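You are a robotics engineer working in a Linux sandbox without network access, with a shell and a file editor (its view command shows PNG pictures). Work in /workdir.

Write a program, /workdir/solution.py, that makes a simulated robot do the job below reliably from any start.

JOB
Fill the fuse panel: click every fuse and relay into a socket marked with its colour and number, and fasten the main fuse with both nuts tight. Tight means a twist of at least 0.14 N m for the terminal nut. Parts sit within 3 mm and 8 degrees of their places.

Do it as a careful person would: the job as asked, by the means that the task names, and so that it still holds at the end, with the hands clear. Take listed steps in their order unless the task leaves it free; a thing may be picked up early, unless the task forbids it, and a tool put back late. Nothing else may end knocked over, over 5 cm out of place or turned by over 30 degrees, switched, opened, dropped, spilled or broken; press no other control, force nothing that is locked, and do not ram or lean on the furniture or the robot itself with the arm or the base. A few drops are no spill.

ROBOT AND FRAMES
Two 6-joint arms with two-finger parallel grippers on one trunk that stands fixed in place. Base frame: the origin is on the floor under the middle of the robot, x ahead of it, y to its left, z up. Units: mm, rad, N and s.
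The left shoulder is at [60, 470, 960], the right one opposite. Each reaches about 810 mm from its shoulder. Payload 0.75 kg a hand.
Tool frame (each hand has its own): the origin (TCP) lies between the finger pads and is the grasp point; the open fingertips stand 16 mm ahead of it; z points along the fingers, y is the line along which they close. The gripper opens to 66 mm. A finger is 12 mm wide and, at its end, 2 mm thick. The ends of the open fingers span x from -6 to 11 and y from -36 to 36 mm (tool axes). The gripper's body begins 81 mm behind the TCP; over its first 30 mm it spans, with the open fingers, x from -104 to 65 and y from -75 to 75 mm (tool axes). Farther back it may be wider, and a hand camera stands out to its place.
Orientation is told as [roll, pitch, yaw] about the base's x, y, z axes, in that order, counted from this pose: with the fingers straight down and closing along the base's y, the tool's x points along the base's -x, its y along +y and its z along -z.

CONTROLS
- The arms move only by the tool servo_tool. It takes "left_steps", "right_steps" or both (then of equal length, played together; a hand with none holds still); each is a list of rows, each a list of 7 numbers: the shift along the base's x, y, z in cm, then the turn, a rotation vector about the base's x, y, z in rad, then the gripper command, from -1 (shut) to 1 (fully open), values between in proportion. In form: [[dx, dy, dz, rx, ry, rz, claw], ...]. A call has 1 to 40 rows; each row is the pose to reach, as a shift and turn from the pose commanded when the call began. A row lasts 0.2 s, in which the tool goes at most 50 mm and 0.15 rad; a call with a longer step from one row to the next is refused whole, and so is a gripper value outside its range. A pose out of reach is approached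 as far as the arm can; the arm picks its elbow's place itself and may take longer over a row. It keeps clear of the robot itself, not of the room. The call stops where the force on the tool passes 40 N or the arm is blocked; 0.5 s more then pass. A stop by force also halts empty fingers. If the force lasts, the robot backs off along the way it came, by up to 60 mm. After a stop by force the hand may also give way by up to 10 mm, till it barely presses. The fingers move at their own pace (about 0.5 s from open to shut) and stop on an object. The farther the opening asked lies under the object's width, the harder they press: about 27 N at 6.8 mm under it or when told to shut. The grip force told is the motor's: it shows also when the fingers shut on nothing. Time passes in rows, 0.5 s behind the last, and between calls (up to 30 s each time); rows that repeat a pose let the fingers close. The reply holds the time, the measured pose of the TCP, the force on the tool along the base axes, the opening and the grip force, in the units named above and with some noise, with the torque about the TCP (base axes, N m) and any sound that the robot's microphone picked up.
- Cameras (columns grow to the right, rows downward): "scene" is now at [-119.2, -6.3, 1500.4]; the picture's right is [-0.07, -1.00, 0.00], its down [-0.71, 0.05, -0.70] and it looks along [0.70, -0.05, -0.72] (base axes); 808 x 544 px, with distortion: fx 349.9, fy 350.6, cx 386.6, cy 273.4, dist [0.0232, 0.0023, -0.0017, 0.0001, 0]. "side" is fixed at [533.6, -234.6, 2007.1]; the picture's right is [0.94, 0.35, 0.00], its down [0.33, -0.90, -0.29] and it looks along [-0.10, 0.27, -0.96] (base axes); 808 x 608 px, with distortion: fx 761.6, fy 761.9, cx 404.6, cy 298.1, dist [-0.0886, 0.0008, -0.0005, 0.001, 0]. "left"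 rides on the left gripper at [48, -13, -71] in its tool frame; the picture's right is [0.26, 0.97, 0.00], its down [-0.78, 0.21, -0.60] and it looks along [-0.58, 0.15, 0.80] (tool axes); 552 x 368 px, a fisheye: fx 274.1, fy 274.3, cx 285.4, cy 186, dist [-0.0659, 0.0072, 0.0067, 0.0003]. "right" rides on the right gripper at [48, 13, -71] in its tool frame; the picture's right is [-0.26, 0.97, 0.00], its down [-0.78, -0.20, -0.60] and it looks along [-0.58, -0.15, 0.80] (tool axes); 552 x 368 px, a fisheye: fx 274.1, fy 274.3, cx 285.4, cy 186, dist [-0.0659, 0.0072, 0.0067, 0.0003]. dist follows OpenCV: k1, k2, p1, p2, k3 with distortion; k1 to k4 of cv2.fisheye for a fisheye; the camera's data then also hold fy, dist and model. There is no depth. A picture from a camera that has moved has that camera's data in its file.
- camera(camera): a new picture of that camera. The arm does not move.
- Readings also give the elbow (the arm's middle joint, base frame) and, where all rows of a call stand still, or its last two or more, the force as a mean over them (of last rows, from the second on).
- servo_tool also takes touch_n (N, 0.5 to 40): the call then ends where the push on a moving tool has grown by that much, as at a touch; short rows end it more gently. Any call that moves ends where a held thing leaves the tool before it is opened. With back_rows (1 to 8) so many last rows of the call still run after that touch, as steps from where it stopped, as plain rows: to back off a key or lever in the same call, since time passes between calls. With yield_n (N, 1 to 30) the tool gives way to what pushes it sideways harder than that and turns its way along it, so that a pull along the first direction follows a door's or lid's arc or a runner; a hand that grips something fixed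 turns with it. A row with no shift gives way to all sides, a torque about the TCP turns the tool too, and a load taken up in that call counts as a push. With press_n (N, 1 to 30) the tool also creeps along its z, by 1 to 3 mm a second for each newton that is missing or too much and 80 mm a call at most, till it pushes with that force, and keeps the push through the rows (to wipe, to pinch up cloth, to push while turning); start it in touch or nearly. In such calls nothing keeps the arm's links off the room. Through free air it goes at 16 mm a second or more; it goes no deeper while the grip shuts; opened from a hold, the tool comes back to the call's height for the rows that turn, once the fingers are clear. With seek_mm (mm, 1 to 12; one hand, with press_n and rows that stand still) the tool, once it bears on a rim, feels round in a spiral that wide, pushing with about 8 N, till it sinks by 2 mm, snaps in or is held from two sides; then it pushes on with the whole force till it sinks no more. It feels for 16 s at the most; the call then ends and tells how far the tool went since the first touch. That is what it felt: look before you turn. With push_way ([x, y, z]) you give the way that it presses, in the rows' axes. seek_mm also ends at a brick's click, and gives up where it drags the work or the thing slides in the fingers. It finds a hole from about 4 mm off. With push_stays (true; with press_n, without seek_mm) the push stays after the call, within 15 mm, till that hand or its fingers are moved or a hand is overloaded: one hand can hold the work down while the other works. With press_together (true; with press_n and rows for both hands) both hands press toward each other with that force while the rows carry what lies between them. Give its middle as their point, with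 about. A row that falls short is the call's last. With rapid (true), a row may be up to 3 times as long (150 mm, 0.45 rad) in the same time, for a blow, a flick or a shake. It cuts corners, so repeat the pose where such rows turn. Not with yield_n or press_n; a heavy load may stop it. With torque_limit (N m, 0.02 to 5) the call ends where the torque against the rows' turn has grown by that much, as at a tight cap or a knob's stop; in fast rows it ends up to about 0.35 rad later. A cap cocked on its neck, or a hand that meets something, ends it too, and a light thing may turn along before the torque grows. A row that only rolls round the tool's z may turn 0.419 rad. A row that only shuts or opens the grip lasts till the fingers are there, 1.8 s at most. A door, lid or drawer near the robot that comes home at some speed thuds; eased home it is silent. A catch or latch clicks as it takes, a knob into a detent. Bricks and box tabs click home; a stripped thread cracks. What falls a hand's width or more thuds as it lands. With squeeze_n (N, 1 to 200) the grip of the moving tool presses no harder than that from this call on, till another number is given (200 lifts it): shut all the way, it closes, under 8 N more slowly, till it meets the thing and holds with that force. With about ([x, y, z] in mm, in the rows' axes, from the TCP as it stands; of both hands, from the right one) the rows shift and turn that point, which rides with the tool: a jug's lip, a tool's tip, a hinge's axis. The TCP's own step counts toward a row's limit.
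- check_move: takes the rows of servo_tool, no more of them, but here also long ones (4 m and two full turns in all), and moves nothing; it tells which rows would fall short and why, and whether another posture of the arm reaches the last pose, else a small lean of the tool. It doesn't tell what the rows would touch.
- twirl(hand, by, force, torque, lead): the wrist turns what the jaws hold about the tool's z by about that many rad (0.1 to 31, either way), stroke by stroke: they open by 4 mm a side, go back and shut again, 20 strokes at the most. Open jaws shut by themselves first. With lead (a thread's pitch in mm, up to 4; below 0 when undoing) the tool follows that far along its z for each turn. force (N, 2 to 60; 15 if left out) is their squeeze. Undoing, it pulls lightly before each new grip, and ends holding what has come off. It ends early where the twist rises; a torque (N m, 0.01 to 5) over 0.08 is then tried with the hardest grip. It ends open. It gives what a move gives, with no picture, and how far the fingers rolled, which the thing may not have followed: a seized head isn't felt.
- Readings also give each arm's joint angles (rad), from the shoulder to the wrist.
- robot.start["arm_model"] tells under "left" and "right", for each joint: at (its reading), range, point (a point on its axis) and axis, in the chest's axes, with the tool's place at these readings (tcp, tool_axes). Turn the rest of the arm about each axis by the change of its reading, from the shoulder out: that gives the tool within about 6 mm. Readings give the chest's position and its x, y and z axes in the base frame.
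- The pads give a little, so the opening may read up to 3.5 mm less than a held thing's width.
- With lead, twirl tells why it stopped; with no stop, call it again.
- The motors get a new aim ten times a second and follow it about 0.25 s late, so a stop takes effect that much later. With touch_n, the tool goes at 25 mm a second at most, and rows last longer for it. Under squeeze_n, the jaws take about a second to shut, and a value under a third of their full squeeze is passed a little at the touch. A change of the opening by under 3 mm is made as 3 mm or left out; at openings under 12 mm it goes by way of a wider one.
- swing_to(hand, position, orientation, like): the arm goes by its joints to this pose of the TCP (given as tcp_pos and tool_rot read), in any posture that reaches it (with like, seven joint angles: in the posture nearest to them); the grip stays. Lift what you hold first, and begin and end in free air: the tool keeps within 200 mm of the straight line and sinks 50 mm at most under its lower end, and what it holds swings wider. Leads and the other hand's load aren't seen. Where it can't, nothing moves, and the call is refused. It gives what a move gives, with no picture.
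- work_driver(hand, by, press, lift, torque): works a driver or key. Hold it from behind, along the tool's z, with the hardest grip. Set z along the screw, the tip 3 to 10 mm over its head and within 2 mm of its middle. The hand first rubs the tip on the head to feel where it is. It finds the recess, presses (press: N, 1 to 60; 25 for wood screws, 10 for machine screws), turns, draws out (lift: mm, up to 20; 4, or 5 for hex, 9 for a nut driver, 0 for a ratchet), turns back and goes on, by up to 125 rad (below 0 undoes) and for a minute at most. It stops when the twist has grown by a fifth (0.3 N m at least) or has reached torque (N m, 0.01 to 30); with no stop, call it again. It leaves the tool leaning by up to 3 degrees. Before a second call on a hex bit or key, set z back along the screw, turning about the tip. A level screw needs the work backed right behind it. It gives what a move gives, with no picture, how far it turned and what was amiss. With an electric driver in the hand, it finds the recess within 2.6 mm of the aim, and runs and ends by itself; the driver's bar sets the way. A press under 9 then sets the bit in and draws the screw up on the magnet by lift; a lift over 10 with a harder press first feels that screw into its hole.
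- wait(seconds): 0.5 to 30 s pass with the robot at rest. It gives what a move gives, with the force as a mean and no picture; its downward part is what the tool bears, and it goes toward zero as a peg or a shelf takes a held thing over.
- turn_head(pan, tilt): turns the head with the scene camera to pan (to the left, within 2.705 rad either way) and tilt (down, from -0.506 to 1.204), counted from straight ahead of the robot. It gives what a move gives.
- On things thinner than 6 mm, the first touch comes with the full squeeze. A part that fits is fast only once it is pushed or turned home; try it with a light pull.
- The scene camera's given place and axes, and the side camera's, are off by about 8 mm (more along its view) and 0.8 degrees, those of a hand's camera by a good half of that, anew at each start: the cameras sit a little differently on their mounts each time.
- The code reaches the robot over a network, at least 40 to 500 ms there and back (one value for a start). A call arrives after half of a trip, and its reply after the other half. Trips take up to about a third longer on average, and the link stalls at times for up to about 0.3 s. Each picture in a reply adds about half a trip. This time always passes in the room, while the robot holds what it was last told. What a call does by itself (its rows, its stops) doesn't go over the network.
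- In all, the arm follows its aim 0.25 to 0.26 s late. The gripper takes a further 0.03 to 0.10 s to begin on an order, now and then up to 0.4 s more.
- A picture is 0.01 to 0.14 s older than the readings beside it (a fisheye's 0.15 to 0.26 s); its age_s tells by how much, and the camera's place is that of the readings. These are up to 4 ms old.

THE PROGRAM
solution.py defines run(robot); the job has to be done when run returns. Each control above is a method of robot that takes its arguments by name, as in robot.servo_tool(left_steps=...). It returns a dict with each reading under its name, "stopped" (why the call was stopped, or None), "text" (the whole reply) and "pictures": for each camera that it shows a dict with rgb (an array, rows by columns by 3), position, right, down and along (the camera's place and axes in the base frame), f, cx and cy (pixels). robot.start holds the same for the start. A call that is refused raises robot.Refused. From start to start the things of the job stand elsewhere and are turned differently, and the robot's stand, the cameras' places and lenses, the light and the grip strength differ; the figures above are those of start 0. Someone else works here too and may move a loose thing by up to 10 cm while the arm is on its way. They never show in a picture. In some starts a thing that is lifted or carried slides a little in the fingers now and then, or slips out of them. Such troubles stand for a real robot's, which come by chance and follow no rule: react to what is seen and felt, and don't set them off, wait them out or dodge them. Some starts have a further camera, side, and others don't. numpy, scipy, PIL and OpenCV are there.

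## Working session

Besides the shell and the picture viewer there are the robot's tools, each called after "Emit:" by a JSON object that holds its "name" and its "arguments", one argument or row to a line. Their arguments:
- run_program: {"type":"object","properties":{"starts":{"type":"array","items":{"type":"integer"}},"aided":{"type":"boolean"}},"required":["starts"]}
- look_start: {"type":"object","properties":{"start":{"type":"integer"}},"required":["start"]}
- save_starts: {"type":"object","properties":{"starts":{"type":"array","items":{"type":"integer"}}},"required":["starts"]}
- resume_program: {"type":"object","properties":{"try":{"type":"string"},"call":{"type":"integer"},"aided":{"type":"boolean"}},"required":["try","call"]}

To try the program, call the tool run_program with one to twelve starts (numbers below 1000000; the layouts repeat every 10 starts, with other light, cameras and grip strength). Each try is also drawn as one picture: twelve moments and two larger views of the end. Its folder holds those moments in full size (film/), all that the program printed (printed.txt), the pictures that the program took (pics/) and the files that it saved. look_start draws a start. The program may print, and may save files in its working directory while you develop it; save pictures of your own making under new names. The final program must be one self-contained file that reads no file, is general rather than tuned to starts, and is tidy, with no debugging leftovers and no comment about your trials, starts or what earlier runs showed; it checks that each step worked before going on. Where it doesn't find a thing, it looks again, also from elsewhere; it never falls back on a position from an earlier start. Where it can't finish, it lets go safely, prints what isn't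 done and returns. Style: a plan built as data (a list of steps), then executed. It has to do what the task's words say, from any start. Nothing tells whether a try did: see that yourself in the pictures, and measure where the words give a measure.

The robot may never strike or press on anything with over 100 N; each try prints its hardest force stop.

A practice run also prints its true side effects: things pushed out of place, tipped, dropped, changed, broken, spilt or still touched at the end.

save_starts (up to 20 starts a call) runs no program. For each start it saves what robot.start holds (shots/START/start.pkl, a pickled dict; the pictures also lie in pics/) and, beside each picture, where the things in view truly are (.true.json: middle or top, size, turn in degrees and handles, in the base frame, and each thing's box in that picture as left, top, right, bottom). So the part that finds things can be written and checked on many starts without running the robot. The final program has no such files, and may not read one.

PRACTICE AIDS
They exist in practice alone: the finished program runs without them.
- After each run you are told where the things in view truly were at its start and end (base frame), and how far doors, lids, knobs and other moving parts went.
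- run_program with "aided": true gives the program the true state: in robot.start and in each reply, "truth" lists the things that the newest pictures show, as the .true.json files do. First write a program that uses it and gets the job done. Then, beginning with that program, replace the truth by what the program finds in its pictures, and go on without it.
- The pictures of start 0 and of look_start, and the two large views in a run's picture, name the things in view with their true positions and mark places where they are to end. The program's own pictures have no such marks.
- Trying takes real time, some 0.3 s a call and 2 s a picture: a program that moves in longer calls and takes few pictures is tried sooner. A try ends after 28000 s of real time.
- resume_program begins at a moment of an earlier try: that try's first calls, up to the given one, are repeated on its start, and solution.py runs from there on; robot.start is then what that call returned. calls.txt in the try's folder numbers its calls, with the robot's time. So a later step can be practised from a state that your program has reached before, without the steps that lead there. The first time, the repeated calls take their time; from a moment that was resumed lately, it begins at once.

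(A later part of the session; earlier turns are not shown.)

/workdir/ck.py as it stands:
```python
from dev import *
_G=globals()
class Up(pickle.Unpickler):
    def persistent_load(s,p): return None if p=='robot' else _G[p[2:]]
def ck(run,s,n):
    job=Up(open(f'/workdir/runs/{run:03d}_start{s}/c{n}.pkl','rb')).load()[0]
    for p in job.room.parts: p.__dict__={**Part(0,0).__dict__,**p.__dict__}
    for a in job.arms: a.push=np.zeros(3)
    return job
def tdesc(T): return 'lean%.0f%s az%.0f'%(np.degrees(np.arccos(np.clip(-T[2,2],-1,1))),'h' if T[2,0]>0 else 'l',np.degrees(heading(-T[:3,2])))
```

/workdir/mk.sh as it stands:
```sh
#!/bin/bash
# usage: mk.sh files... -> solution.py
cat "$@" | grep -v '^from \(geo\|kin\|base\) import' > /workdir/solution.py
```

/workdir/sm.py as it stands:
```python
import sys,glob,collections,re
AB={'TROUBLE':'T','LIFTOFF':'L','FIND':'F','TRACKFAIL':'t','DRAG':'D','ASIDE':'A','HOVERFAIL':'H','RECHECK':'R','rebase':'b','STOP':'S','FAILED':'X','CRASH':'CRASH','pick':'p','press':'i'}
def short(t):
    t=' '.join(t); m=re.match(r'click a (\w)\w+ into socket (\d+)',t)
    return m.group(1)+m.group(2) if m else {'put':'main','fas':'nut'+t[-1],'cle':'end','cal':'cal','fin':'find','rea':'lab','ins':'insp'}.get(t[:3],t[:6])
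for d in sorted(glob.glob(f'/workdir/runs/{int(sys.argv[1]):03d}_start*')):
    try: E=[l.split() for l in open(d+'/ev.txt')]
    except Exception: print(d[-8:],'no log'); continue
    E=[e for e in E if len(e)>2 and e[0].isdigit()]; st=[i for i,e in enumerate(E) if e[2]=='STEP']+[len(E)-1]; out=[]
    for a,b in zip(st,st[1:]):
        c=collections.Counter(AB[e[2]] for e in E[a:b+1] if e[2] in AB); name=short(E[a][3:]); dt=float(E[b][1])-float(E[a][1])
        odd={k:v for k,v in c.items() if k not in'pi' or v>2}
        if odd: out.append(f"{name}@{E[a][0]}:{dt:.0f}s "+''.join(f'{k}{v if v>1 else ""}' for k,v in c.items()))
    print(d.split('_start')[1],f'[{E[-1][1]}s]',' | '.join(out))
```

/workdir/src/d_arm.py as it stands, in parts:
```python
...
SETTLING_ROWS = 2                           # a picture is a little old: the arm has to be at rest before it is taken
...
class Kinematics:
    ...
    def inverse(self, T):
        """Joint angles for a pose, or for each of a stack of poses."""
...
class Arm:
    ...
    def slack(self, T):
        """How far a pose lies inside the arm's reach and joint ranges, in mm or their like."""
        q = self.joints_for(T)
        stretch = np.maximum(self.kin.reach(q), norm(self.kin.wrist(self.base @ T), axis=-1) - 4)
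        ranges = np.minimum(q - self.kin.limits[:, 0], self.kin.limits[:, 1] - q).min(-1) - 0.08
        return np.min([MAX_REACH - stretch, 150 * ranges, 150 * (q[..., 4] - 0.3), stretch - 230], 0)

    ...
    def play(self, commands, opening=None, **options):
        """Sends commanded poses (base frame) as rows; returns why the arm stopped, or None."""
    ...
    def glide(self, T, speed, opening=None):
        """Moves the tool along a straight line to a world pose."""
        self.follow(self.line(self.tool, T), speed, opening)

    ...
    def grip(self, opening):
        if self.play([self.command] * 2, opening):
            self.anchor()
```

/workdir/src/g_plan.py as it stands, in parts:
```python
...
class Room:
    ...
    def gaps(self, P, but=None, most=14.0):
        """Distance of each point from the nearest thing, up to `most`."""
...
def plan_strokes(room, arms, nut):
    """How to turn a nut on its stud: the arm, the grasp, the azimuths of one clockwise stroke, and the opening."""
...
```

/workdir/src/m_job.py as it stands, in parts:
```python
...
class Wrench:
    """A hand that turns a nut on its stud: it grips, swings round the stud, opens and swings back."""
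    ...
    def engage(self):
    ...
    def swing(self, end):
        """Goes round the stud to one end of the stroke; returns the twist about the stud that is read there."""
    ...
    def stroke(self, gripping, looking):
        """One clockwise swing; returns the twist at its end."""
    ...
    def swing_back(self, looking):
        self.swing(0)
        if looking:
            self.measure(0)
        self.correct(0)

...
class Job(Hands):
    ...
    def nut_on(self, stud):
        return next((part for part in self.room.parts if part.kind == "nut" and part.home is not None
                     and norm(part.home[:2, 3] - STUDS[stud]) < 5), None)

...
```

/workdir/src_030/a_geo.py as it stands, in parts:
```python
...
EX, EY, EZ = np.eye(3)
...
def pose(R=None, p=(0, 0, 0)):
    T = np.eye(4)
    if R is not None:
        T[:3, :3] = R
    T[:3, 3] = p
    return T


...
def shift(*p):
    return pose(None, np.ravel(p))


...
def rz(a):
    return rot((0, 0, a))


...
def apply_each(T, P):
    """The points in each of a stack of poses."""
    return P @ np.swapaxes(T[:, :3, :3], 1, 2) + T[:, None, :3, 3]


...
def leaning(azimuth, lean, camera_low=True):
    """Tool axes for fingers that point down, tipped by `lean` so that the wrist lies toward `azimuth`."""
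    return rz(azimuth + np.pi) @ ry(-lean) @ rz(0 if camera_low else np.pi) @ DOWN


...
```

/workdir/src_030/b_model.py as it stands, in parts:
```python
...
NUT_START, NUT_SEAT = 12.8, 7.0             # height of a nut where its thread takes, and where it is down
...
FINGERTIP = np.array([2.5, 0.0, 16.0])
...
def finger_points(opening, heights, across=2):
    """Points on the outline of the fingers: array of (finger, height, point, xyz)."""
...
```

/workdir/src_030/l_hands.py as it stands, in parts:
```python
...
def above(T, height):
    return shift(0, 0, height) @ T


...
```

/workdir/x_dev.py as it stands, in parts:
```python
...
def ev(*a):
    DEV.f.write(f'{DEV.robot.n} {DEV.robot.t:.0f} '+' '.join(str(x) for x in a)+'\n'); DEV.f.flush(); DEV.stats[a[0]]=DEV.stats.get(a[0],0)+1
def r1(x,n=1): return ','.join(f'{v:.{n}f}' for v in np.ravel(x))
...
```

```bash
cd /workdir; python3 sm.py 31; for s in 47 53 58; do echo == $s; grep -E " (stroke|strokes|STOP|TROUBLE|STEP fasten|rebase) " runs/031_start$s/ev.txt | awk '$1>600' | cut -c1-135 | awk '/ stroke /{n++; if(n>4 && $4>"z7.7" && length($4)==4 || (length($4)==5 && n>5)) next} /strokes/{n=0} {print}' | grep -A100 "STEP fasten nut 1" | head -64; done
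```

```text
47 [2759s] b8@167:76s pi3L | b5@256:54s p2tFi2 | b4@282:78s p3Ti2 | r14@489:88s p3Ti | c12@566:104s p2i2L | c11@608:90s p3tFi | c10@649:126s Ftp3Ti | nut1@760:372s piSTX | nut2@935:606s p2Ti | nut1@1250:43s STX | nut1@1272:37s STX
53 [3043s] b3@268:61s p2t2Fi2 | b2@294:277s F6D6t6TX | b1@413:97s p3STFti2 | r14@546:97s p3Ti2 | c11@657:90s p3Ti | b2@769:79s F2D2t2TX | b2@807:80s F2D2tTX
58 [2455s] b6@163:145s F2Dp2i2 | r17@343:55s pi2L | main@572:61s p2tFi | nut1@597:563s p2T2iSX
== 47
760 1701 STEP fasten nut 1
779 1745 strokes left lean23l az-0 16 31
784 1760 stroke z12.8 58/65 tw0.10 op 30.8 start 0.3,-1.7,-0.5 end -0.4,-2.5,0.5 lead 0,0,0,0,0,0 p141/141
788 1767 stroke z12.5 56/70 tw0.10 op 30.8 start 1.3,-1.9,0.5 end -0.4,-1.7,-0.2 lead -1,1,-0,0,1,-1 p116/117
792 1775 stroke z12.5 54/71 tw0.11 op 30.8 start 1.1,-0.3,-1.1 end 0.2,0.1,-0.5 lead -1,1,0,1,2,-0 p111/111
797 1784 stroke z12.8 49/70 tw0.07 op 18.9 start 0.0,-0.0,0.6 end 0.1,0.0,0.4 lead -1,2,0,1,2,-0 p115/117
801 1794 stroke z12.8 49/70 tw0.07 op 18.9 start 0.3,-0.4,-0.2 end 0.1,-0.7,0.0 lead -1,2,0,1,2,-0 p115/117
907 2015 stroke z7.5 57/70 tw0.12 op 18.6 start -0.3,-0.0,0.5 end 0.1,0.2,0.8 lead -1,2,-0,1,2,-0 p113/113
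911 2026 stroke z7.5 57/70 tw0.05 op 18.6 start -0.9,0.3,0.1 end 0.2,1.0,0.3 lead -0,2,-0,1,2,-0 p113/113
917 2036 stroke z7.1 56/70 tw0.23 op 18.6 start 0.1,-0.1,0.9 end 0.3,-0.4,0.9 lead -0,2,-0,1,2,-0 p111/113
921 2047 stroke z7.1 56/70 tw0.17 op 18.9 start 0.3,-0.1,0.5 end -0.2,-1.1,0.8 lead -0,2,-1,1,2,-0 p111/113
927 2058 stroke z6.8 50/66 tw0.21 op 18.9 start -1.0,0.2,0.0 end -0.2,-1.2,0.6 lead 2,4,-1,1,2,-0 p113/115
931 2068 STOP stopped in row 12 (left hand): the held thing left the tool; the commanded pose is now the measured one
932 2069 TROUBLE the left arm was stopped: stopped in row 12 (left hand): the held thing left the tool; the commanded pose is now the m
935 2073 STEP fasten nut 2
942 2089 TROUBLE the fingers do not get down to the brass nut
964 2139 strokes right lean39l az-0 14 31
968 2152 stroke z12.8 54/74 tw0.19 op 31.6 start 0.9,-1.7,1.2 end -1.6,-2.1,1.3 lead 0,0,0,0,0,0 p95/95
972 2159 stroke z12.7 47/80 tw0.03 op 31.6 start -0.9,-2.8,1.4 end -0.1,-1.8,0.5 lead 1,2,-1,1,1,-1 p67/67
976 2166 stroke z12.6 45/79 tw0.05 op 31.6 start 0.5,-0.0,1.6 end 0.0,0.8,-0.2 lead 0,2,-2,1,2,-1 p63/63
981 2175 stroke z12.8 51/79 tw-0.04 op 18.6 start -0.1,-0.0,0.3 end 0.2,0.3,0.4 lead 1,2,-2,1,2,-1 p65/65
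985 2184 stroke z12.8 51/79 tw-0.07 op 18.9 start 0.0,0.5,0.5 end 0.3,0.3,0.7 lead 0,2,-2,1,2,-1 p65/65
1111 2419 stroke z7.3 39/65 tw0.01 op 18.9 start 0.2,0.5,0.0 end 0.3,0.2,1.0 lead 1,2,-2,1,2,-1 p56/56
1115 2428 stroke z7.3 39/65 tw-0.04 op 18.6 start -0.0,1.1,-0.1 end 0.9,0.3,0.6 lead 1,1,-2,1,2,-1 p56/56
1121 2438 stroke z7.0 41/66 tw0.09 op 18.6 start 0.2,-0.4,0.4 end 0.4,-0.1,0.6 lead 1,2,-2,1,2,-1 p53/54
1125 2447 stroke z7.0 41/66 tw0.04 op 18.6 start 0.0,0.7,0.2 end 0.4,0.1,0.9 lead 1,1,-2,1,2,-1 p53/54
1131 2457 stroke z6.7 40/65 tw0.07 op 18.6 start 0.3,0.3,0.6 end 0.7,0.1,1.2 lead 1,2,-2,1,2,-1 p51/51
1135 2466 stroke z6.7 40/65 tw0.01 op 18.6 start -0.0,-0.0,-1.0 end -0.7,-0.5,-0.2 lead 1,2,-1,1,2,-1 p51/51
1141 2476 stroke z6.9 50/79 tw0.02 op 18.6 start 0.4,0.4,-0.1 end 0.8,0.3,0.4 lead 0,1,-1,1,2,-1 p51/51
1145 2485 stroke z6.9 50/79 tw0.00 op 18.6 start 0.3,0.1,0.4 end 0.8,0.3,1.1 lead 1,1,-1,1,2,-1 p51/51
1151 2494 stroke z6.8 41/65 tw0.06 op 18.6 start 0.4,-0.4,0.2 end 0.7,0.0,0.4 lead 1,2,-2,1,2,-1 p53/53
1155 2504 stroke z6.8 41/65 tw0.04 op 18.6 start -0.1,1.1,1.2 end 0.2,0.0,1.5 lead 1,1,-2,1,2,-1 p53/53
1161 2513 stroke z6.8 38/65 tw0.05 op 18.6 start 0.3,-0.8,-0.3 end 1.1,0.3,0.5 lead 1,2,-2,1,2,-1 p52/52
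1165 2522 stroke z6.8 38/65 tw0.03 op 18.6 start 0.2,-0.5,-0.3 end 0.4,-0.2,0.4 lead 0,2,-2,1,2,-1 p52/52
1171 2532 stroke z6.8 36/66 tw0.04 op 18.9 start 0.0,-0.0,-0.5 end 0.1,-0.3,0.8 lead 1,2,-2,1,2,-1 p57/57
1175 2541 stroke z6.8 36/66 tw0.13 op 18.9 start 0.2,-0.3,0.0 end 0.2,-0.0,1.0 lead 1,2,-2,1,2,-1 p57/57
1181 2550 stroke z6.7 38/65 tw0.07 op 18.9 start 0.0,0.5,1.2 end 0.5,0.3,1.4 lead 1,2,-2,1,2,-1 p55/55
1185 2560 stroke z6.7 38/65 tw0.22 op 18.9 start 0.0,-0.1,0.2 end -0.6,-0.4,0.8 lead 1,2,-2,1,2,-1 p55/55
1191 2569 stroke z6.7 35/65 tw0.12 op 18.9 start 0.3,0.2,-0.2 end -0.3,0.0,0.4 lead 1,2,-2,1,2,-1 p50/50
1195 2579 stroke z6.7 35/65 tw0.02 op 18.9 start -0.1,0.4,-0.2 end -0.8,-0.4,0.4 lead 1,2,-2,1,2,-1 p50/50
1201 2588 stroke z6.8 41/65 tw0.13 op 18.9 start 0.1,1.0,0.1 end 0.2,-0.3,0.8 lead 1,1,-2,1,2,-1 p54/54
1205 2597 stroke z6.8 41/65 tw0.14 op 18.9 start 0.6,-0.2,-0.2 end 0.3,0.1,0.2 lead 1,2,-2,1,2,-1 p54/54
1211 2607 stroke z6.8 33/66 tw0.11 op 18.9 start -0.3,0.1,-0.0 end -0.1,-0.2,-0.0 lead 2,2,-2,1,2,-1 p54/54
1215 2616 stroke z6.8 33/66 tw0.19 op 18.9 start 0.0,-0.2,0.4 end 0.1,-0.0,0.7 lead 1,2,-2,1,2,-1 p54/54
1221 2626 stroke z6.8 38/66 tw0.09 op 18.9 start 0.2,0.3,-0.1 end 0.3,0.1,0.5 lead 1,2,-1,1,2,-1 p51/51
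1225 2635 stroke z6.8 38/66 tw0.11 op 18.9 start 0.2,0.4,0.6 end 0.5,0.4,1.4 lead 1,2,-2,1,2,-1 p51/51
1231 2644 stroke z6.7 36/65 tw0.10 op 18.9 start 0.2,-0.1,0.3 end 0.6,0.2,0.8 lead 1,2,-2,1,2,-1 p52/52
1235 2654 stroke z6.7 36/65 tw0.19 op 18.9 start 0.1,1.1,0.2 end 0.6,0.5,0.9 lead -0,1,-2,1,2,-1 p52/52
1241 2663 stroke z6.8 37/66 tw0.21 op 18.9 start -0.2,-0.2,-0.9 end -0.0,-0.2,-0.1 lead 1,2,-2,1,2,-1 p55/55
1245 2672 stroke z6.8 37/66 tw0.17 op 18.9 start 0.2,-0.7,0.1 end 0.3,-0.0,0.5 lead 1,2,-2,1,2,-1 p55/55
1250 2679 STEP fasten nut 1
1250 2679 strokes left lean23l az-0 16 31
1255 2694 stroke z6.8 59/66 tw0.11 op 31.1 start -1.3,-1.3,-0.0 end -1.7,-1.8,-0.6 lead 0,0,0,0,0,0 p132/134
1259 2701 stroke z6.8 49/67 tw0.11 op 31.1 start -6.0,-1.1,-4.6 end 0.2,-0.6,-0.1 lead 4,1,3,1,1,0 p114/115
1263 2709 stroke z6.8 51/66 tw0.11 op 31.1 start -5.9,-1.3,-4.5 end -1.0,-0.8,0.5 lead 5,1,5,1,1,-0 p117/117
1268 2717 STOP stopped in row 11 (left hand): the held thing left the tool; the commanded pose is now the measured one
1269 2718 TROUBLE the left arm was stopped: stopped in row 11 (left hand): the held thing left the tool; the commanded pose is now the 
1272 2722 STEP fasten nut 1
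1272 2722 strokes left lean23l az-0 16 31
1276 2732 stroke z6.8 57/66 tw0.07 op 31.1 start -0.0,-0.5,0.6 end -0.2,-1.1,0.5 lead 0,0,0,0,0,0 p134/135
1280 2739 stroke z6.7 48/67 tw0.10 op 31.1 start -6.1,-1.2,-4.7 end -0.1,-0.9,0.3 lead 4,1,3,0,0,-1 p113/116
1284 2747 stroke z6.5 45/61 tw0.11 op 31.1 start 0.4,5.8,-4.1 end -1.0,-1.0,-0.3 lead 3,-3,5,0,1,-1 p118/118
1289 2754 STOP stopped in row 5 (left hand): the held thing left the tool; the commanded pose is now the measured one
1290 2755 TROUBLE the left arm was stopped: stopped in row 5 (left hand): the held thing left the tool; the commanded pose is now the m
== 53
879 2079 STEP fasten nut 1
896 2121 strokes left lean47l az-0 9 31
901 2138 stroke z12.8 43/66 tw0.08 op 30.8 start -0.2,-1.4,-0.0 end 0.7,0.2,1.7 lead 0,0,0,0,0,0 p71/71
905 2144 stroke z12.7 44/67 tw0.07 op 30.8 start 0.5,-0.0,1.1 end -0.6,-0.5,1.1 lead -0,0,-1,-0,-0,-1 p41/41
909 2150 stroke z12.3 46/69 tw0.03 op 30.8 start 0.3,-0.1,-0.0 end 0.6,0.6,-1.2 lead -1,0,-1,-0,0,-2 p41/41
914 2158 stroke z12.2 41/69 tw-0.06 op 18.5 start 0.8,-0.7,0.2 end 0.3,-1.5,0.2 lead -1,-0,-1,-0,-0,-1 p37/37
918 2166 stroke z12.2 41/69 tw0.01 op 18.8 start 0.1,-0.3,0.5 end 0.2,-1.7,0.2 lead -1,-0,-1,-0,-0,-1 p37/37
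1114 2493 stroke z7.6 48/67 tw0.07 op 18.5 start -0.6,0.4,-0.1 end -0.3,0.3,-0.0 lead 1,1,-1,-0,-0,-1 p39/39
1118 2501 stroke z7.6 48/67 tw0.07 op 18.8 start 0.7,-0.4,0.7 end -0.0,-0.9,0.8 lead 0,2,-1,-0,-0,-1 p39/39
1124 2510 stroke z7.4 49/67 tw-0.11 op 18.5 start -0.3,0.4,0.4 end -0.1,0.2,0.7 lead 1,1,-1,-0,-0,-1 p38/38
1128 2517 stroke z7.4 49/67 tw0.03 op 18.8 start 0.0,-0.1,1.0 end -0.2,-0.4,0.9 lead 1,1,-1,-0,-0,-1 p38/38
1134 2526 stroke z7.2 49/67 tw-0.17 op 18.5 start -1.7,0.8,-1.5 end -0.1,0.0,-1.0 lead 2,-0,-0,-0,-0,-1 p41/41
1138 2534 stroke z7.2 49/67 tw0.03 op 18.5 start -0.6,0.4,-1.0 end 0.5,-1.3,-0.0 lead 3,-1,1,-0,-0,-1 p41/41
1144 2542 stroke z6.3 45/69 tw0.04 op 18.8 start -0.8,0.6,0.1 end 0.1,-0.8,-0.5 lead 4,-2,1,-0,-0,-1 p43/43
1148 2551 stroke z6.3 45/69 tw0.08 op 18.8 start 3.8,-1.7,4.4 end 0.6,-2.0,4.4 lead 3,1,-1,-0,-0,-1 p43/43
1154 2561 stroke z6.6 49/67 tw0.30 op 18.8 start -2.5,1.0,-2.1 end 0.6,-0.8,-2.0 lead 5,0,0,-0,-0,-1 p43/43
1158 2569 stroke z6.6 49/67 tw0.20 op 18.8 start 4.4,-2.8,2.5 end 0.8,-1.8,2.2 lead 0,-1,-1,-0,-0,-1 p43/43
1164 2579 stroke z6.3 43/64 tw0.16 op 18.8 start -0.2,-0.2,1.4 end 0.0,-1.0,1.7 lead 1,1,-1,-0,-0,-1 p45/45
1167 2585 STEP fasten nut 2
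1186 2635 strokes right lean39l az-0 11 31
1190 2648 stroke z12.8 56/74 tw0.07 op 31.4 start 0.5,-0.5,1.2 end 0.9,1.5,1.3 lead 0,0,0,0,0,0 p119/124
1194 2654 stroke z12.8 53/78 tw0.05 op 31.4 start 0.8,-0.9,1.9 end 0.7,0.0,0.8 lead -0,1,-1,-0,-1,-1 p86/89
1198 2661 stroke z12.8 52/78 tw0.05 op 31.4 start 0.6,-0.6,1.4 end 0.9,0.0,0.2 lead -1,1,-2,-1,-1,-1 p85/87
1203 2669 stroke z12.8 55/78 tw-0.01 op 18.8 start 0.5,0.3,0.0 end 0.3,0.2,0.6 lead -1,1,-2,-1,-1,-1 p72/74
1207 2678 stroke z12.8 55/78 tw-0.03 op 18.8 start 0.2,-0.5,-0.2 end -0.5,-0.3,0.0 lead -1,1,-2,-1,-1,-1 p72/74
1373 2973 stroke z7.4 55/78 tw-0.02 op 18.8 start 0.1,0.1,0.4 end -0.4,0.2,0.5 lead -1,0,-2,-1,-1,-1 p58/58
1377 2982 stroke z7.4 55/78 tw-0.04 op 18.8 start 0.4,0.4,-0.1 end 0.0,0.2,0.5 lead -1,-0,-2,-1,-1,-1 p58/58
1383 2991 stroke z7.0 52/78 tw0.02 op 18.8 start 0.3,0.5,1.0 end 0.3,0.5,1.5 lead -1,-0,-2,-1,-1,-1 p57/57
1387 3000 stroke z7.0 52/78 tw0.17 op 18.8 start -0.0,-0.4,-0.2 end 0.6,0.8,0.4 lead -1,0,-2,-1,-1,-1 p57/57
1393 3009 stroke z6.8 38/64 tw0.10 op 18.8 start -0.2,-0.6,-0.0 end -0.2,-0.1,0.4 lead -1,0,-2,-1,-1,-1 p53/53
1397 3018 stroke z6.8 38/64 tw0.11 op 18.8 start -0.2,0.4,-0.7 end -0.4,-0.1,-0.2 lead -1,0,-2,-1,-1,-1 p53/53
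1403 3027 stroke z7.0 52/78 tw0.18 op 18.8 start 0.2,-0.1,0.2 end 0.7,0.2,0.8 lead -1,0,-2,-1,-1,-1 p58/58
1407 3035 stroke z7.0 52/78 tw0.15 op 18.8 start -0.3,0.1,1.3 end 0.7,0.4,1.6 lead -0,0,-2,-1,-1,-1 p58/58
== 58
1094 2334 STEP fasten nut 1
1094 2334 strokes left lean23l az-0 16 31
1099 2349 stroke z6.8 59/65 tw0.07 op 31.1 start 0.1,-0.3,0.6 end -0.3,-0.3,0.8 lead 0,0,0,0,0,0 p121/122
1103 2356 stroke z6.6 54/70 tw0.12 op 31.1 start -0.1,-0.4,0.8 end -0.3,-0.3,-0.3 lead 0,0,-0,0,-0,-1 p103/104
1107 2364 stroke z6.8 53/70 tw0.10 op 31.1 start -0.2,-0.3,0.6 end 0.1,0.1,0.2 lead 0,0,-1,0,-0,-0 p100/101
1112 2373 stroke z6.8 58/70 tw0.16 op 18.8 start 0.7,-0.4,1.0 end -0.7,-1.6,0.9 lead 0,1,-1,0,-0,-1 p98/101
1116 2384 stroke z6.8 58/70 tw0.15 op 18.8 start 0.1,0.1,0.7 end -0.1,-1.5,0.8 lead 1,2,-1,0,-0,-1 p98/101
1122 2394 stroke z6.9 54/69 tw0.17 op 18.8 start 0.1,0.1,0.9 end -0.9,-2.0,0.8 lead 2,3,-1,0,-0,-1 p98/100
1126 2405 stroke z6.9 54/69 tw0.28 op 18.8 start -1.4,0.7,-2.9 end 0.4,1.1,-1.6 lead 1,-1,1,0,-0,-1 p98/100
1132 2416 stroke z6.8 55/70 tw0.23 op 18.8 start 1.7,-0.8,1.9 end -0.5,-1.0,1.3 lead 0,-0,-0,0,-0,-1 p103/104
1136 2426 stroke z6.8 55/70 tw0.30 op 18.8 start 0.7,-0.3,1.3 end -1.1,-2.5,0.9 lead -0,0,-1,0,-0,-1 p103/104
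1142 2437 stroke z6.7 52/69 tw0.23 op 18.8 start 0.3,-0.0,0.9 end -0.1,-0.7,0.7 lead 0,1,-1,0,-0,-1 p100/101
1146 2447 stroke z6.7 52/69 tw0.26 op 18.8 start -0.1,0.1,0.9 end -0.2,-0.9,0.3 lead 1,1,-1,0,-0,-1 p100/101
```

```bash
cd /workdir; sed -n 75,112p src/g_plan.py; cat > t77.py <<'E'
from ck import *
for run,s,n in ((31,47,1250),(31,53,1167),(30,40,941)):
    job=ck(run,s,n)
    for nut in [p for p in job.room.parts if p.kind=='nut' and p.home is not None]:
        arm,G,az,op=plan_strokes(job.room,job.arms,nut)
        down=shift(*nut.home[:2,3],NUT_SEAT); tools=np.array([down@pose(rz(a))@G for a in az])
        print(s,arm.side,tdesc(G),op,np.degrees(az).round(0))
        for o in (op,26,19):
            P=apply_each(tools,finger_points(o,np.arange(16,-10,-1.),7).reshape(-1,3)); print('  ',o,job.room.gaps(P,nut).min(1).round(1))
        print('   slack',arm.slack(tools).round(0))
E
python3 t77.py; ./e.sh 31 53 294 345 'detect|stock' 170
```

```text
            close = np.flatnonzero(np.abs(Q[1] - solid.T[1, 3]) < span[1])
            close = close[(np.abs(Q[0, close] - solid.T[0, 3]) < span[0]) & (Q[2, close] < solid.T[2, 3] + span[2])]
            near[close] = np.minimum(near[close], solid.distance(Q[:, close].T))
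        gap[low] = np.minimum(gap[low], near)
        return gap.reshape(P.shape[:-1])

    def spare(self, arm, tools, opening, but=None):
        """For each pose, the room that the fingers and the gripper's body have beyond a safe margin."""
        points = hand_points(arm, opening)
        margin = np.interp(-points[:, 2], (-16, -5, 27, 45), (0, 2, 4, 7.5))
        spare = self.gaps(apply_each(tools, points), but, 20.0) - margin
        return spare[:, points[:, 2] > -30].min(1), spare[:, points[:, 2] <= -30].min(1)

    def crowding(self, arm, tools, opening, but=None, allowance=0.0):
        """What the nearness of other things costs the gripper in each pose; infinite where it has too little room."""
        fingers, body = self.spare(arm, tools, opening, but)
        fingers, body = fingers + allowance, body + 2 * allowance
        cost = 1.5 * np.exp(-np.abs(fingers) / 1.5) + 2 * np.exp(-np.abs(body) / 4)
        return np.where(np.minimum(fingers, body) > 0, cost, np.inf)


def skewed(axis, about, angle):
    return rot(np.multiply(about, np.radians(angle))) @ axis


# Ways to pinch each kind: closing axis, width, middle between the fingertips, extra cost.
PINCHES = {
    "blade": [(EX, 29, (0, 0, 14), 0), (EY, 9, (0, 0, 15), 0), (EX, 29, (0, 0, 6), 0.8), (EX, 29, (0, 0, 18), 1)]
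    + [(EZ, 34, (x, 0, 5), 2.5) for x in (-8, -5, 5, 8)],
    "cartridge": [(EX, 15, (0, 0, 21), 0), (EY, 12, (0, 0, 21), 0), (EZ, 28, (0, 0, 14), 1)],
    "relay": [(EX, 26, (0, 0, 15), 0), (EY, 22, (0, 0, 15), 0)]
    + [(skewed(EX, EZ, a), 34, (0, 0, 15), 6) for a in (-40.2, 40.2)],
    "main": [(EY, 17, (0, 0, 8), 0), (EX, 25, (0, 0, 10), 0.5)],
    "nut": [(EX, 20, (0, 0, 12), 0)],
}
SYMMETRY = {"blade": 2, "cartridge": 2, "relay": 2, "main": 2, "nut": 24}
# Ways to rest, the usual one first: the part's axes, and the degrees after which a turn looks the same.
UPRIGHT, ON_FACE, ON_SIDE, ON_HEAD = np.eye(3), rx(np.pi / 2), ry(np.pi / 2), rx(np.pi)
47 right lean35l az-0 31 [ -79.  -84.  -90.  -96. -101. -107. -113. -119. -124. -130. -136. -142. -147. -153.]
   31 [ 8.   9.4 10.7  9.4  8.   6.7  5.5  4.6  3.5  2.6  1.8  0.9  0.1 -0.1]
   26 [ 6.8  8.1  9.3  8.1  6.9  5.7  4.8  4.1  3.3  2.4  1.7  0.9  0.3 -0.1]
   19 [6.5 6.5 6.5 6.5 6.5 5.6 5.  4.5 4.1 3.6 3.3 2.8 2.5 2.2]
   slack [ 5. 15. 24. 33. 40. 46. 51. 46. 42. 41. 43. 47. 50. 44.]
47 left lean23l az-0 31 [155. 149. 143. 138. 132. 126. 120. 115. 109. 103.  97.  92.  86.  80.  75.  69.]
   31 [0.  0.1 0.7 1.3 2.  2.6 3.4 4.4 5.7 7.  8.4 9.9 9.3 7.9 6.5 5.1]
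   26 [0.  0.3 0.7 1.3 1.9 2.4 2.8 3.6 4.6 5.8 7.1 8.4 7.9 6.6 5.3 4.2]
   19 [1.9 2.1 2.3 2.5 2.8 3.  3.4 3.9 4.6 5.5 6.5 6.5 6.5 6.1 5.1 4.3]
   slack [75. 73. 71. 70. 71. 73. 76. 74. 72. 70. 67. 61. 54. 47. 40. 32.]
53 left lean47l az-0 31 [154. 148. 142. 137. 131. 125. 119. 114. 108.]
   31 [-0.9 -0.1  0.7  1.6  2.8  3.9  5.1  6.2  7.4]
   26 [-0.4 -0.1  0.7  1.5  2.7  3.7  4.7  5.6  6.6]
   19 [2.1 2.5 3.  3.5 4.  4.6 5.2 5.8 6.5]
   slack [23. 23. 16. 13. 16. 23. 23. 17.  9.]
40 left lean31l az-0 31 [155. 149. 143. 138. 132. 126. 120. 115. 109. 103.  97.  92.  86.]
   31 [-0.2 -0.1  0.8  1.5  2.2  3.   4.   4.9  6.1  7.4  8.7 10.1  9.6]
   26 [-0.1  0.1  0.8  1.4  2.   2.8  3.6  4.2  5.1  6.2  7.5  8.7  8.2]
   19 [2.1 2.3 2.6 3.  3.3 3.7 4.  4.5 5.1 5.9 6.5 6.5 6.5]
   slack [44. 48. 50. 51. 50. 48. 45. 41. 36. 30. 23. 15.  6.]
294 737 STEP click a blade into socket 2
294 737 FIND yellow blade 126,71,-25
308 759 track green blade 53/64 0.9,0.1,-1.0 0.0,-0.1,-1.2 panel 44/54 -0.1,-0.9,0.6
308 759 track red cart 40/56 0.2,-0.4,0.3 -0.0,-0.0,1.5 panel 380/427 -0.0,0.0,-0.0
308 759 found 127,71,-25 -0.00,1.00,0.00 True
308 759 DRAG yellow blade 127,71,-25
308 759 dragplan 11.2 lean42l az147 35,197,0 12 sl0
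308 759 dragplan 11.6 lean42l az162 35,197,0 66.0 sl3
310 772 track yellow blade 41/59 -0.3,-0.1,0.0 0.0,-0.1,-0.3 panel 38/42 -1.1,0.9,0.6
314 780 TRACKFAIL yellow blade 0/0 0.0,0.0,0.0 0.0,0.0,0.0 
316 783 FIND yellow blade 131,93,-25
328 802 track red cart 25/36 -0.3,0.3,0.0 -0.0,-0.0,1.3 panel 329/381 0.2,-0.1,-0.2
328 802 found 137,86,-25 0.00,1.00,0.00 True
328 802 dragged 137,86,-25
328 802 DRAG yellow blade 137,86,-25
328 802 dragplan 8.5 lean47l az136 7,190,0 12 sl2
328 802 dragplan 9.2 lean48l az128 7,190,0 66.0 sl4
330 820 track yellow blade 52/78 1.2,-0.4,0.2 0.0,-0.0,-0.1 
334 827 TRACKFAIL yellow blade 12/37 -0.9,0.2,0.7 -0.0,-0.0,0.6 
336 831 FIND yellow blade 136,98,-25
```

```bash
cd /workdir; cat > e18.py <<'E'
RESUME={'path':'/workdir/runs/031_start47/c1250.pkl'}
def rd(arm):
    M=np.array(arm.reply[arm.side+'_moment']); lag=(arm.kin.inverse(arm.command)-arm.q)[5]
    return '%.0f/%.0f'%(-100*M@arm.read[:3,2],100*lag/0.055)
def experiment(job):
    global SETTLING_ROWS
    for stud,side,lean,azc,h in ((1,1,0.68,-100,12.5),(1,1,0.68,-100,10),(0,0,0.4,95,12.5),(0,0,0.82,115,12.5)):
        nut=job.nut_on(stud); w=Wrench(job,nut); arm=w.arm=job.arms[side]
        R=leaning(0,lean,True); w.G=pose(R,(0,0,h)-R@(FINGERTIP-2*EZ)); w.azimuths=np.radians(azc)+np.linspace(.25,-.25,6)
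        ev('CFG',stud,side,lean,azc,h)
        w.engage()
        for i in range(2): w.stroke(False,True); w.swing_back(True)
        for closed in (False,True):
            if closed: arm.grip(0)
            C=arm.command; out=[rd(arm)]
            for a in (.01,.02,.03,.045,.06,.09,.12,.12,.12,.06,0):
                arm.play([C@pose(rz(a))]*2); out.append(rd(arm))
            ev('roll',closed,arm.reply[arm.side+'_grip_force'],*out); arm.grip(w.opening)
        w.stroke(False,True); w.swing_back(True)
        for closed,speed,hold in ((0,26,2),(1,26,2),(1,26,2),(1,26,0),(1,26,0),(0,8,0),(1,8,0),(1,8,0)):
            if closed: arm.grip(0)
            f=arm.follow; arm.follow=lambda p,s,o=None:f(p,speed,o); SETTLING_ROWS=hold
            w.swing(1); del arm.follow; SETTLING_ROWS=2; out=[rd(arm)]
            for i in range(2): arm.play([arm.command]); out.append(rd(arm))
            C=arm.command; arm.play([C@pose(rz(.02)),C@pose(rz(.04))]); out.append('roll '+rd(arm))
            ev('swing',closed,speed,hold,*out,'F',r1(arm.reply[arm.side+'_contact_force'],0))
            arm.grip(w.opening); w.swing_back(False)
        arm.glide(above(arm.tool,25),8)
PLAN=[(True,[("experiment",experiment)])]
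E
./mk.sh src/*.py x_dev.py e18.py
```

```text
(no output)
```

Emit:
{"name": "resume_program", "arguments": {
  "try": "031_start47",
  "call": 1250
}}

```text
start 47: the program ran to its end; ended at 3175 s after 382 calls; force stops 0; side effects: none; picture: runs/032_start47/film.png
truly, at the start (base frame, mm): main fuse middle [610.0, 314.0, 818.0], turned -7.0 degrees; green blade fuse middle [588.0, 443.0, 804.0], turned -167.0 degrees; yellow blade fuse middle [627.0, 165.0, 804.0], turned 171.0 degrees; blue blade fuse middle [364.0, 408.0, 804.0], turned 118.0 degrees; orange blade fuse middle [518.0, 430.0, 804.0], turned 157.0 degrees; yellow blade fuse middle [390.0, 482.0, 804.0], turned 104.0 degrees; red blade fuse middle [530.0, 508.0, 804.0], turned -10.0 degrees; green blade fuse middle [626.0, 390.0, 804.0], turned 0.0 degrees; orange blade fuse middle [424.0, 276.0, 804.0], turned -33.0 degrees; pink cartridge fuse middle [538.0, -43.0, 819.0], turned -86.0 degrees; yellow cartridge fuse middle [600.0, -134.0, 819.0], turned -86.0 degrees; green cartridge fuse middle [488.0, -95.0, 819.0], turned -86.0 degrees; pink cartridge fuse middle [546.0, -138.0, 819.0], turned -86.0 degrees; red cartridge fuse middle [592.0, -38.0, 819.0], turned -86.0 degrees; black relay middle [492.0, -143.0, 825.0], turned -86.0 degrees; white relay middle [596.0, -86.0, 825.0], turned -86.0 degrees
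truly, at the end (base frame, mm): main fuse middle [483.0, 58.0, 840.0], turned -91.0 degrees; green blade fuse middle [429.0, 62.0, 829.0], turned -91.0 degrees; yellow blade fuse middle [431.0, 207.0, 828.0], turned -91.0 degrees; blue blade fuse middle [430.0, 178.0, 828.0], turned -91.0 degrees; orange blade fuse middle [428.0, 33.0, 828.0], turned -91.0 degrees; yellow blade fuse middle [429.0, 120.0, 828.0], turned -91.0 degrees; red blade fuse middle [429.0, 91.0, 828.0], turned -90.0 degrees; green blade fuse middle [431.0, 236.0, 828.0], turned -91.0 degrees; orange blade fuse middle [430.0, 149.0, 828.0], turned -91.0 degrees; pink cartridge fuse middle [486.0, 238.0, 832.0], turned -90.0 degrees; yellow cartridge fuse middle [486.0, 209.0, 832.0], turned -90.0 degrees; green cartridge fuse middle [485.0, 180.0, 832.0], turned -90.0 degrees; pink cartridge fuse middle [485.0, 151.0, 832.0], turned -92.0 degrees; red cartridge fuse middle [485.0, 122.0, 832.0], turned -92.0 degrees; black relay middle [536.0, 53.0, 831.0], turned 89.0 degrees; white relay middle [537.0, 161.0, 831.0], turned -90.0 degrees
187 MB 26 steps 3175 s 795 real {'CFG': 4}
```

```bash
cd /workdir; ls -d runs/03*; grep -E " (CFG|roll|swing|TROUBLE|CRASH) " runs/032*/ev.txt | cut -d' ' -f3- | cut -c1-170
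```

```text
runs/030_start40
runs/030_start41
runs/030_start43
runs/030_start45
runs/030_start47
runs/030_start48
runs/031_start47
runs/031_start53
runs/031_start58
runs/032_start47
CFG 1 1 0.68 -100 12.5
roll False 0.0 -1/-6 14/11 13/9 16/16 12/21 13/28 -0/5 6/14 6/15 8/14 -18/-5 -4/-2
roll True 29.2 11/-8 5/17 33/32 26/27 33/24 35/25 48/48 46/41 42/38 45/38 -16/-14 -15/-3
swing 0 26 2 4/11 7/11 5/10 roll 17/23 F 9,8,-3
swing 1 26 2 13/22 10/19 8/16 roll 38/52 F 6,5,-4
swing 1 26 2 9/24 12/21 9/21 roll 29/26 F 3,2,-7
swing 1 26 0 20/11 12/1 9/2 roll 42/41 F 10,9,-2
swing 1 26 0 18/29 10/26 6/26 roll 35/37 F 10,7,-4
swing 0 8 0 5/29 2/26 5/25 roll 8/17 F 10,7,-3
swing 1 8 0 12/22 11/23 14/23 roll 40/20 F 8,7,-6
swing 1 8 0 21/30 13/31 13/30 roll 32/13 F 6,5,-3
CFG 1 1 0.68 -100 10
roll False 0.0 -2/2 5/5 9/14 17/9 13/24 2/6 5/9 11/18 9/21 11/21 -14/-13 -7/3
roll True 29.1 -8/-2 4/14 26/24 37/19 33/16 28/21 37/26 49/35 40/35 42/35 -3/-7 -18/-24
swing 0 26 2 4/15 4/14 6/13 roll 6/17 F 6,5,-4
swing 1 26 2 31/30 26/30 24/30 roll 53/46 F 10,8,-3
swing 1 26 2 15/13 15/4 15/4 roll 43/35 F 8,6,-4
swing 1 26 0 21/9 14/-4 16/-3 roll 40/29 F 8,7,-5
swing 1 26 0 20/22 11/24 14/24 roll 45/27 F 8,8,-5
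swing 0 8 0 4/18 3/18 4/18 roll 11/10 F 10,8,-2
swing 1 8 0 20/16 17/16 18/16 roll 36/16 F 4,4,-5
swing 1 8 0 31/38 24/38 20/28 roll 40/23 F 3,2,-6
CFG 0 0 0.4 95 12.5
roll False 0.0 -10/-9 9/11 8/-0 7/18 8/10 16/23 15/13 17/17 15/17 15/18 -8/-9 -7/-9
roll True 29.1 2/-13 14/9 26/15 29/30 31/13 24/17 36/20 25/13 28/13 27/13 -15/-5 -21/-19
swing 0 26 2 7/3 6/3 1/3 roll 8/7 F -4,2,1
swing 1 26 2 24/10 19/6 19/6 roll 33/24 F -8,6,2
swing 1 26 2 21/17 20/17 22/17 roll 40/31 F -12,8,0
swing 1 26 0 38/27 27/20 29/20 roll 36/28 F -6,2,2
swing 1 26 0 33/22 21/18 18/18 roll 36/33 F -11,6,0
swing 0 8 0 8/11 11/11 10/11 roll 8/10 F 1,-3,3
swing 1 8 0 20/28 20/24 19/24 roll 36/19 F -4,1,4
swing 1 8 0 29/32 20/28 27/28 roll 29/36 F -9,5,-0
CFG 0 0 0.82 115 12.5
roll False 0.1 -4/-11 -3/26 7/76 -6/21 4/-30 1/-12 2/10 10/33 10/40 6/43 -7/-9 -9/-25
roll True 29.3 1/89 15/48 28/83 35/97 24/48 37/69 19/91 28/43 24/43 25/42 -11/60 -14/52
swing 0 26 2 13/35 14/34 13/31 roll 12/30 F -5,2,2
swing 1 26 2 20/18 26/18 26/12 roll 35/35 F -7,4,2
swing 1 26 2 31/25 32/25 34/24 roll 40/40 F -7,3,3
swing 1 26 0 27/31 20/34 23/32 roll 36/48 F -7,4,3
swing 1 26 0 34/37 28/35 30/35 roll 31/44 F -4,2,2
swing 0 8 0 10/25 8/24 13/26 roll 15/36 F -8,4,2
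swing 1 8 0 21/21 22/16 24/16 roll 46/47 F -10,5,3
swing 1 8 0 29/19 17/21 13/21 roll 42/41 F -9,5,3
```

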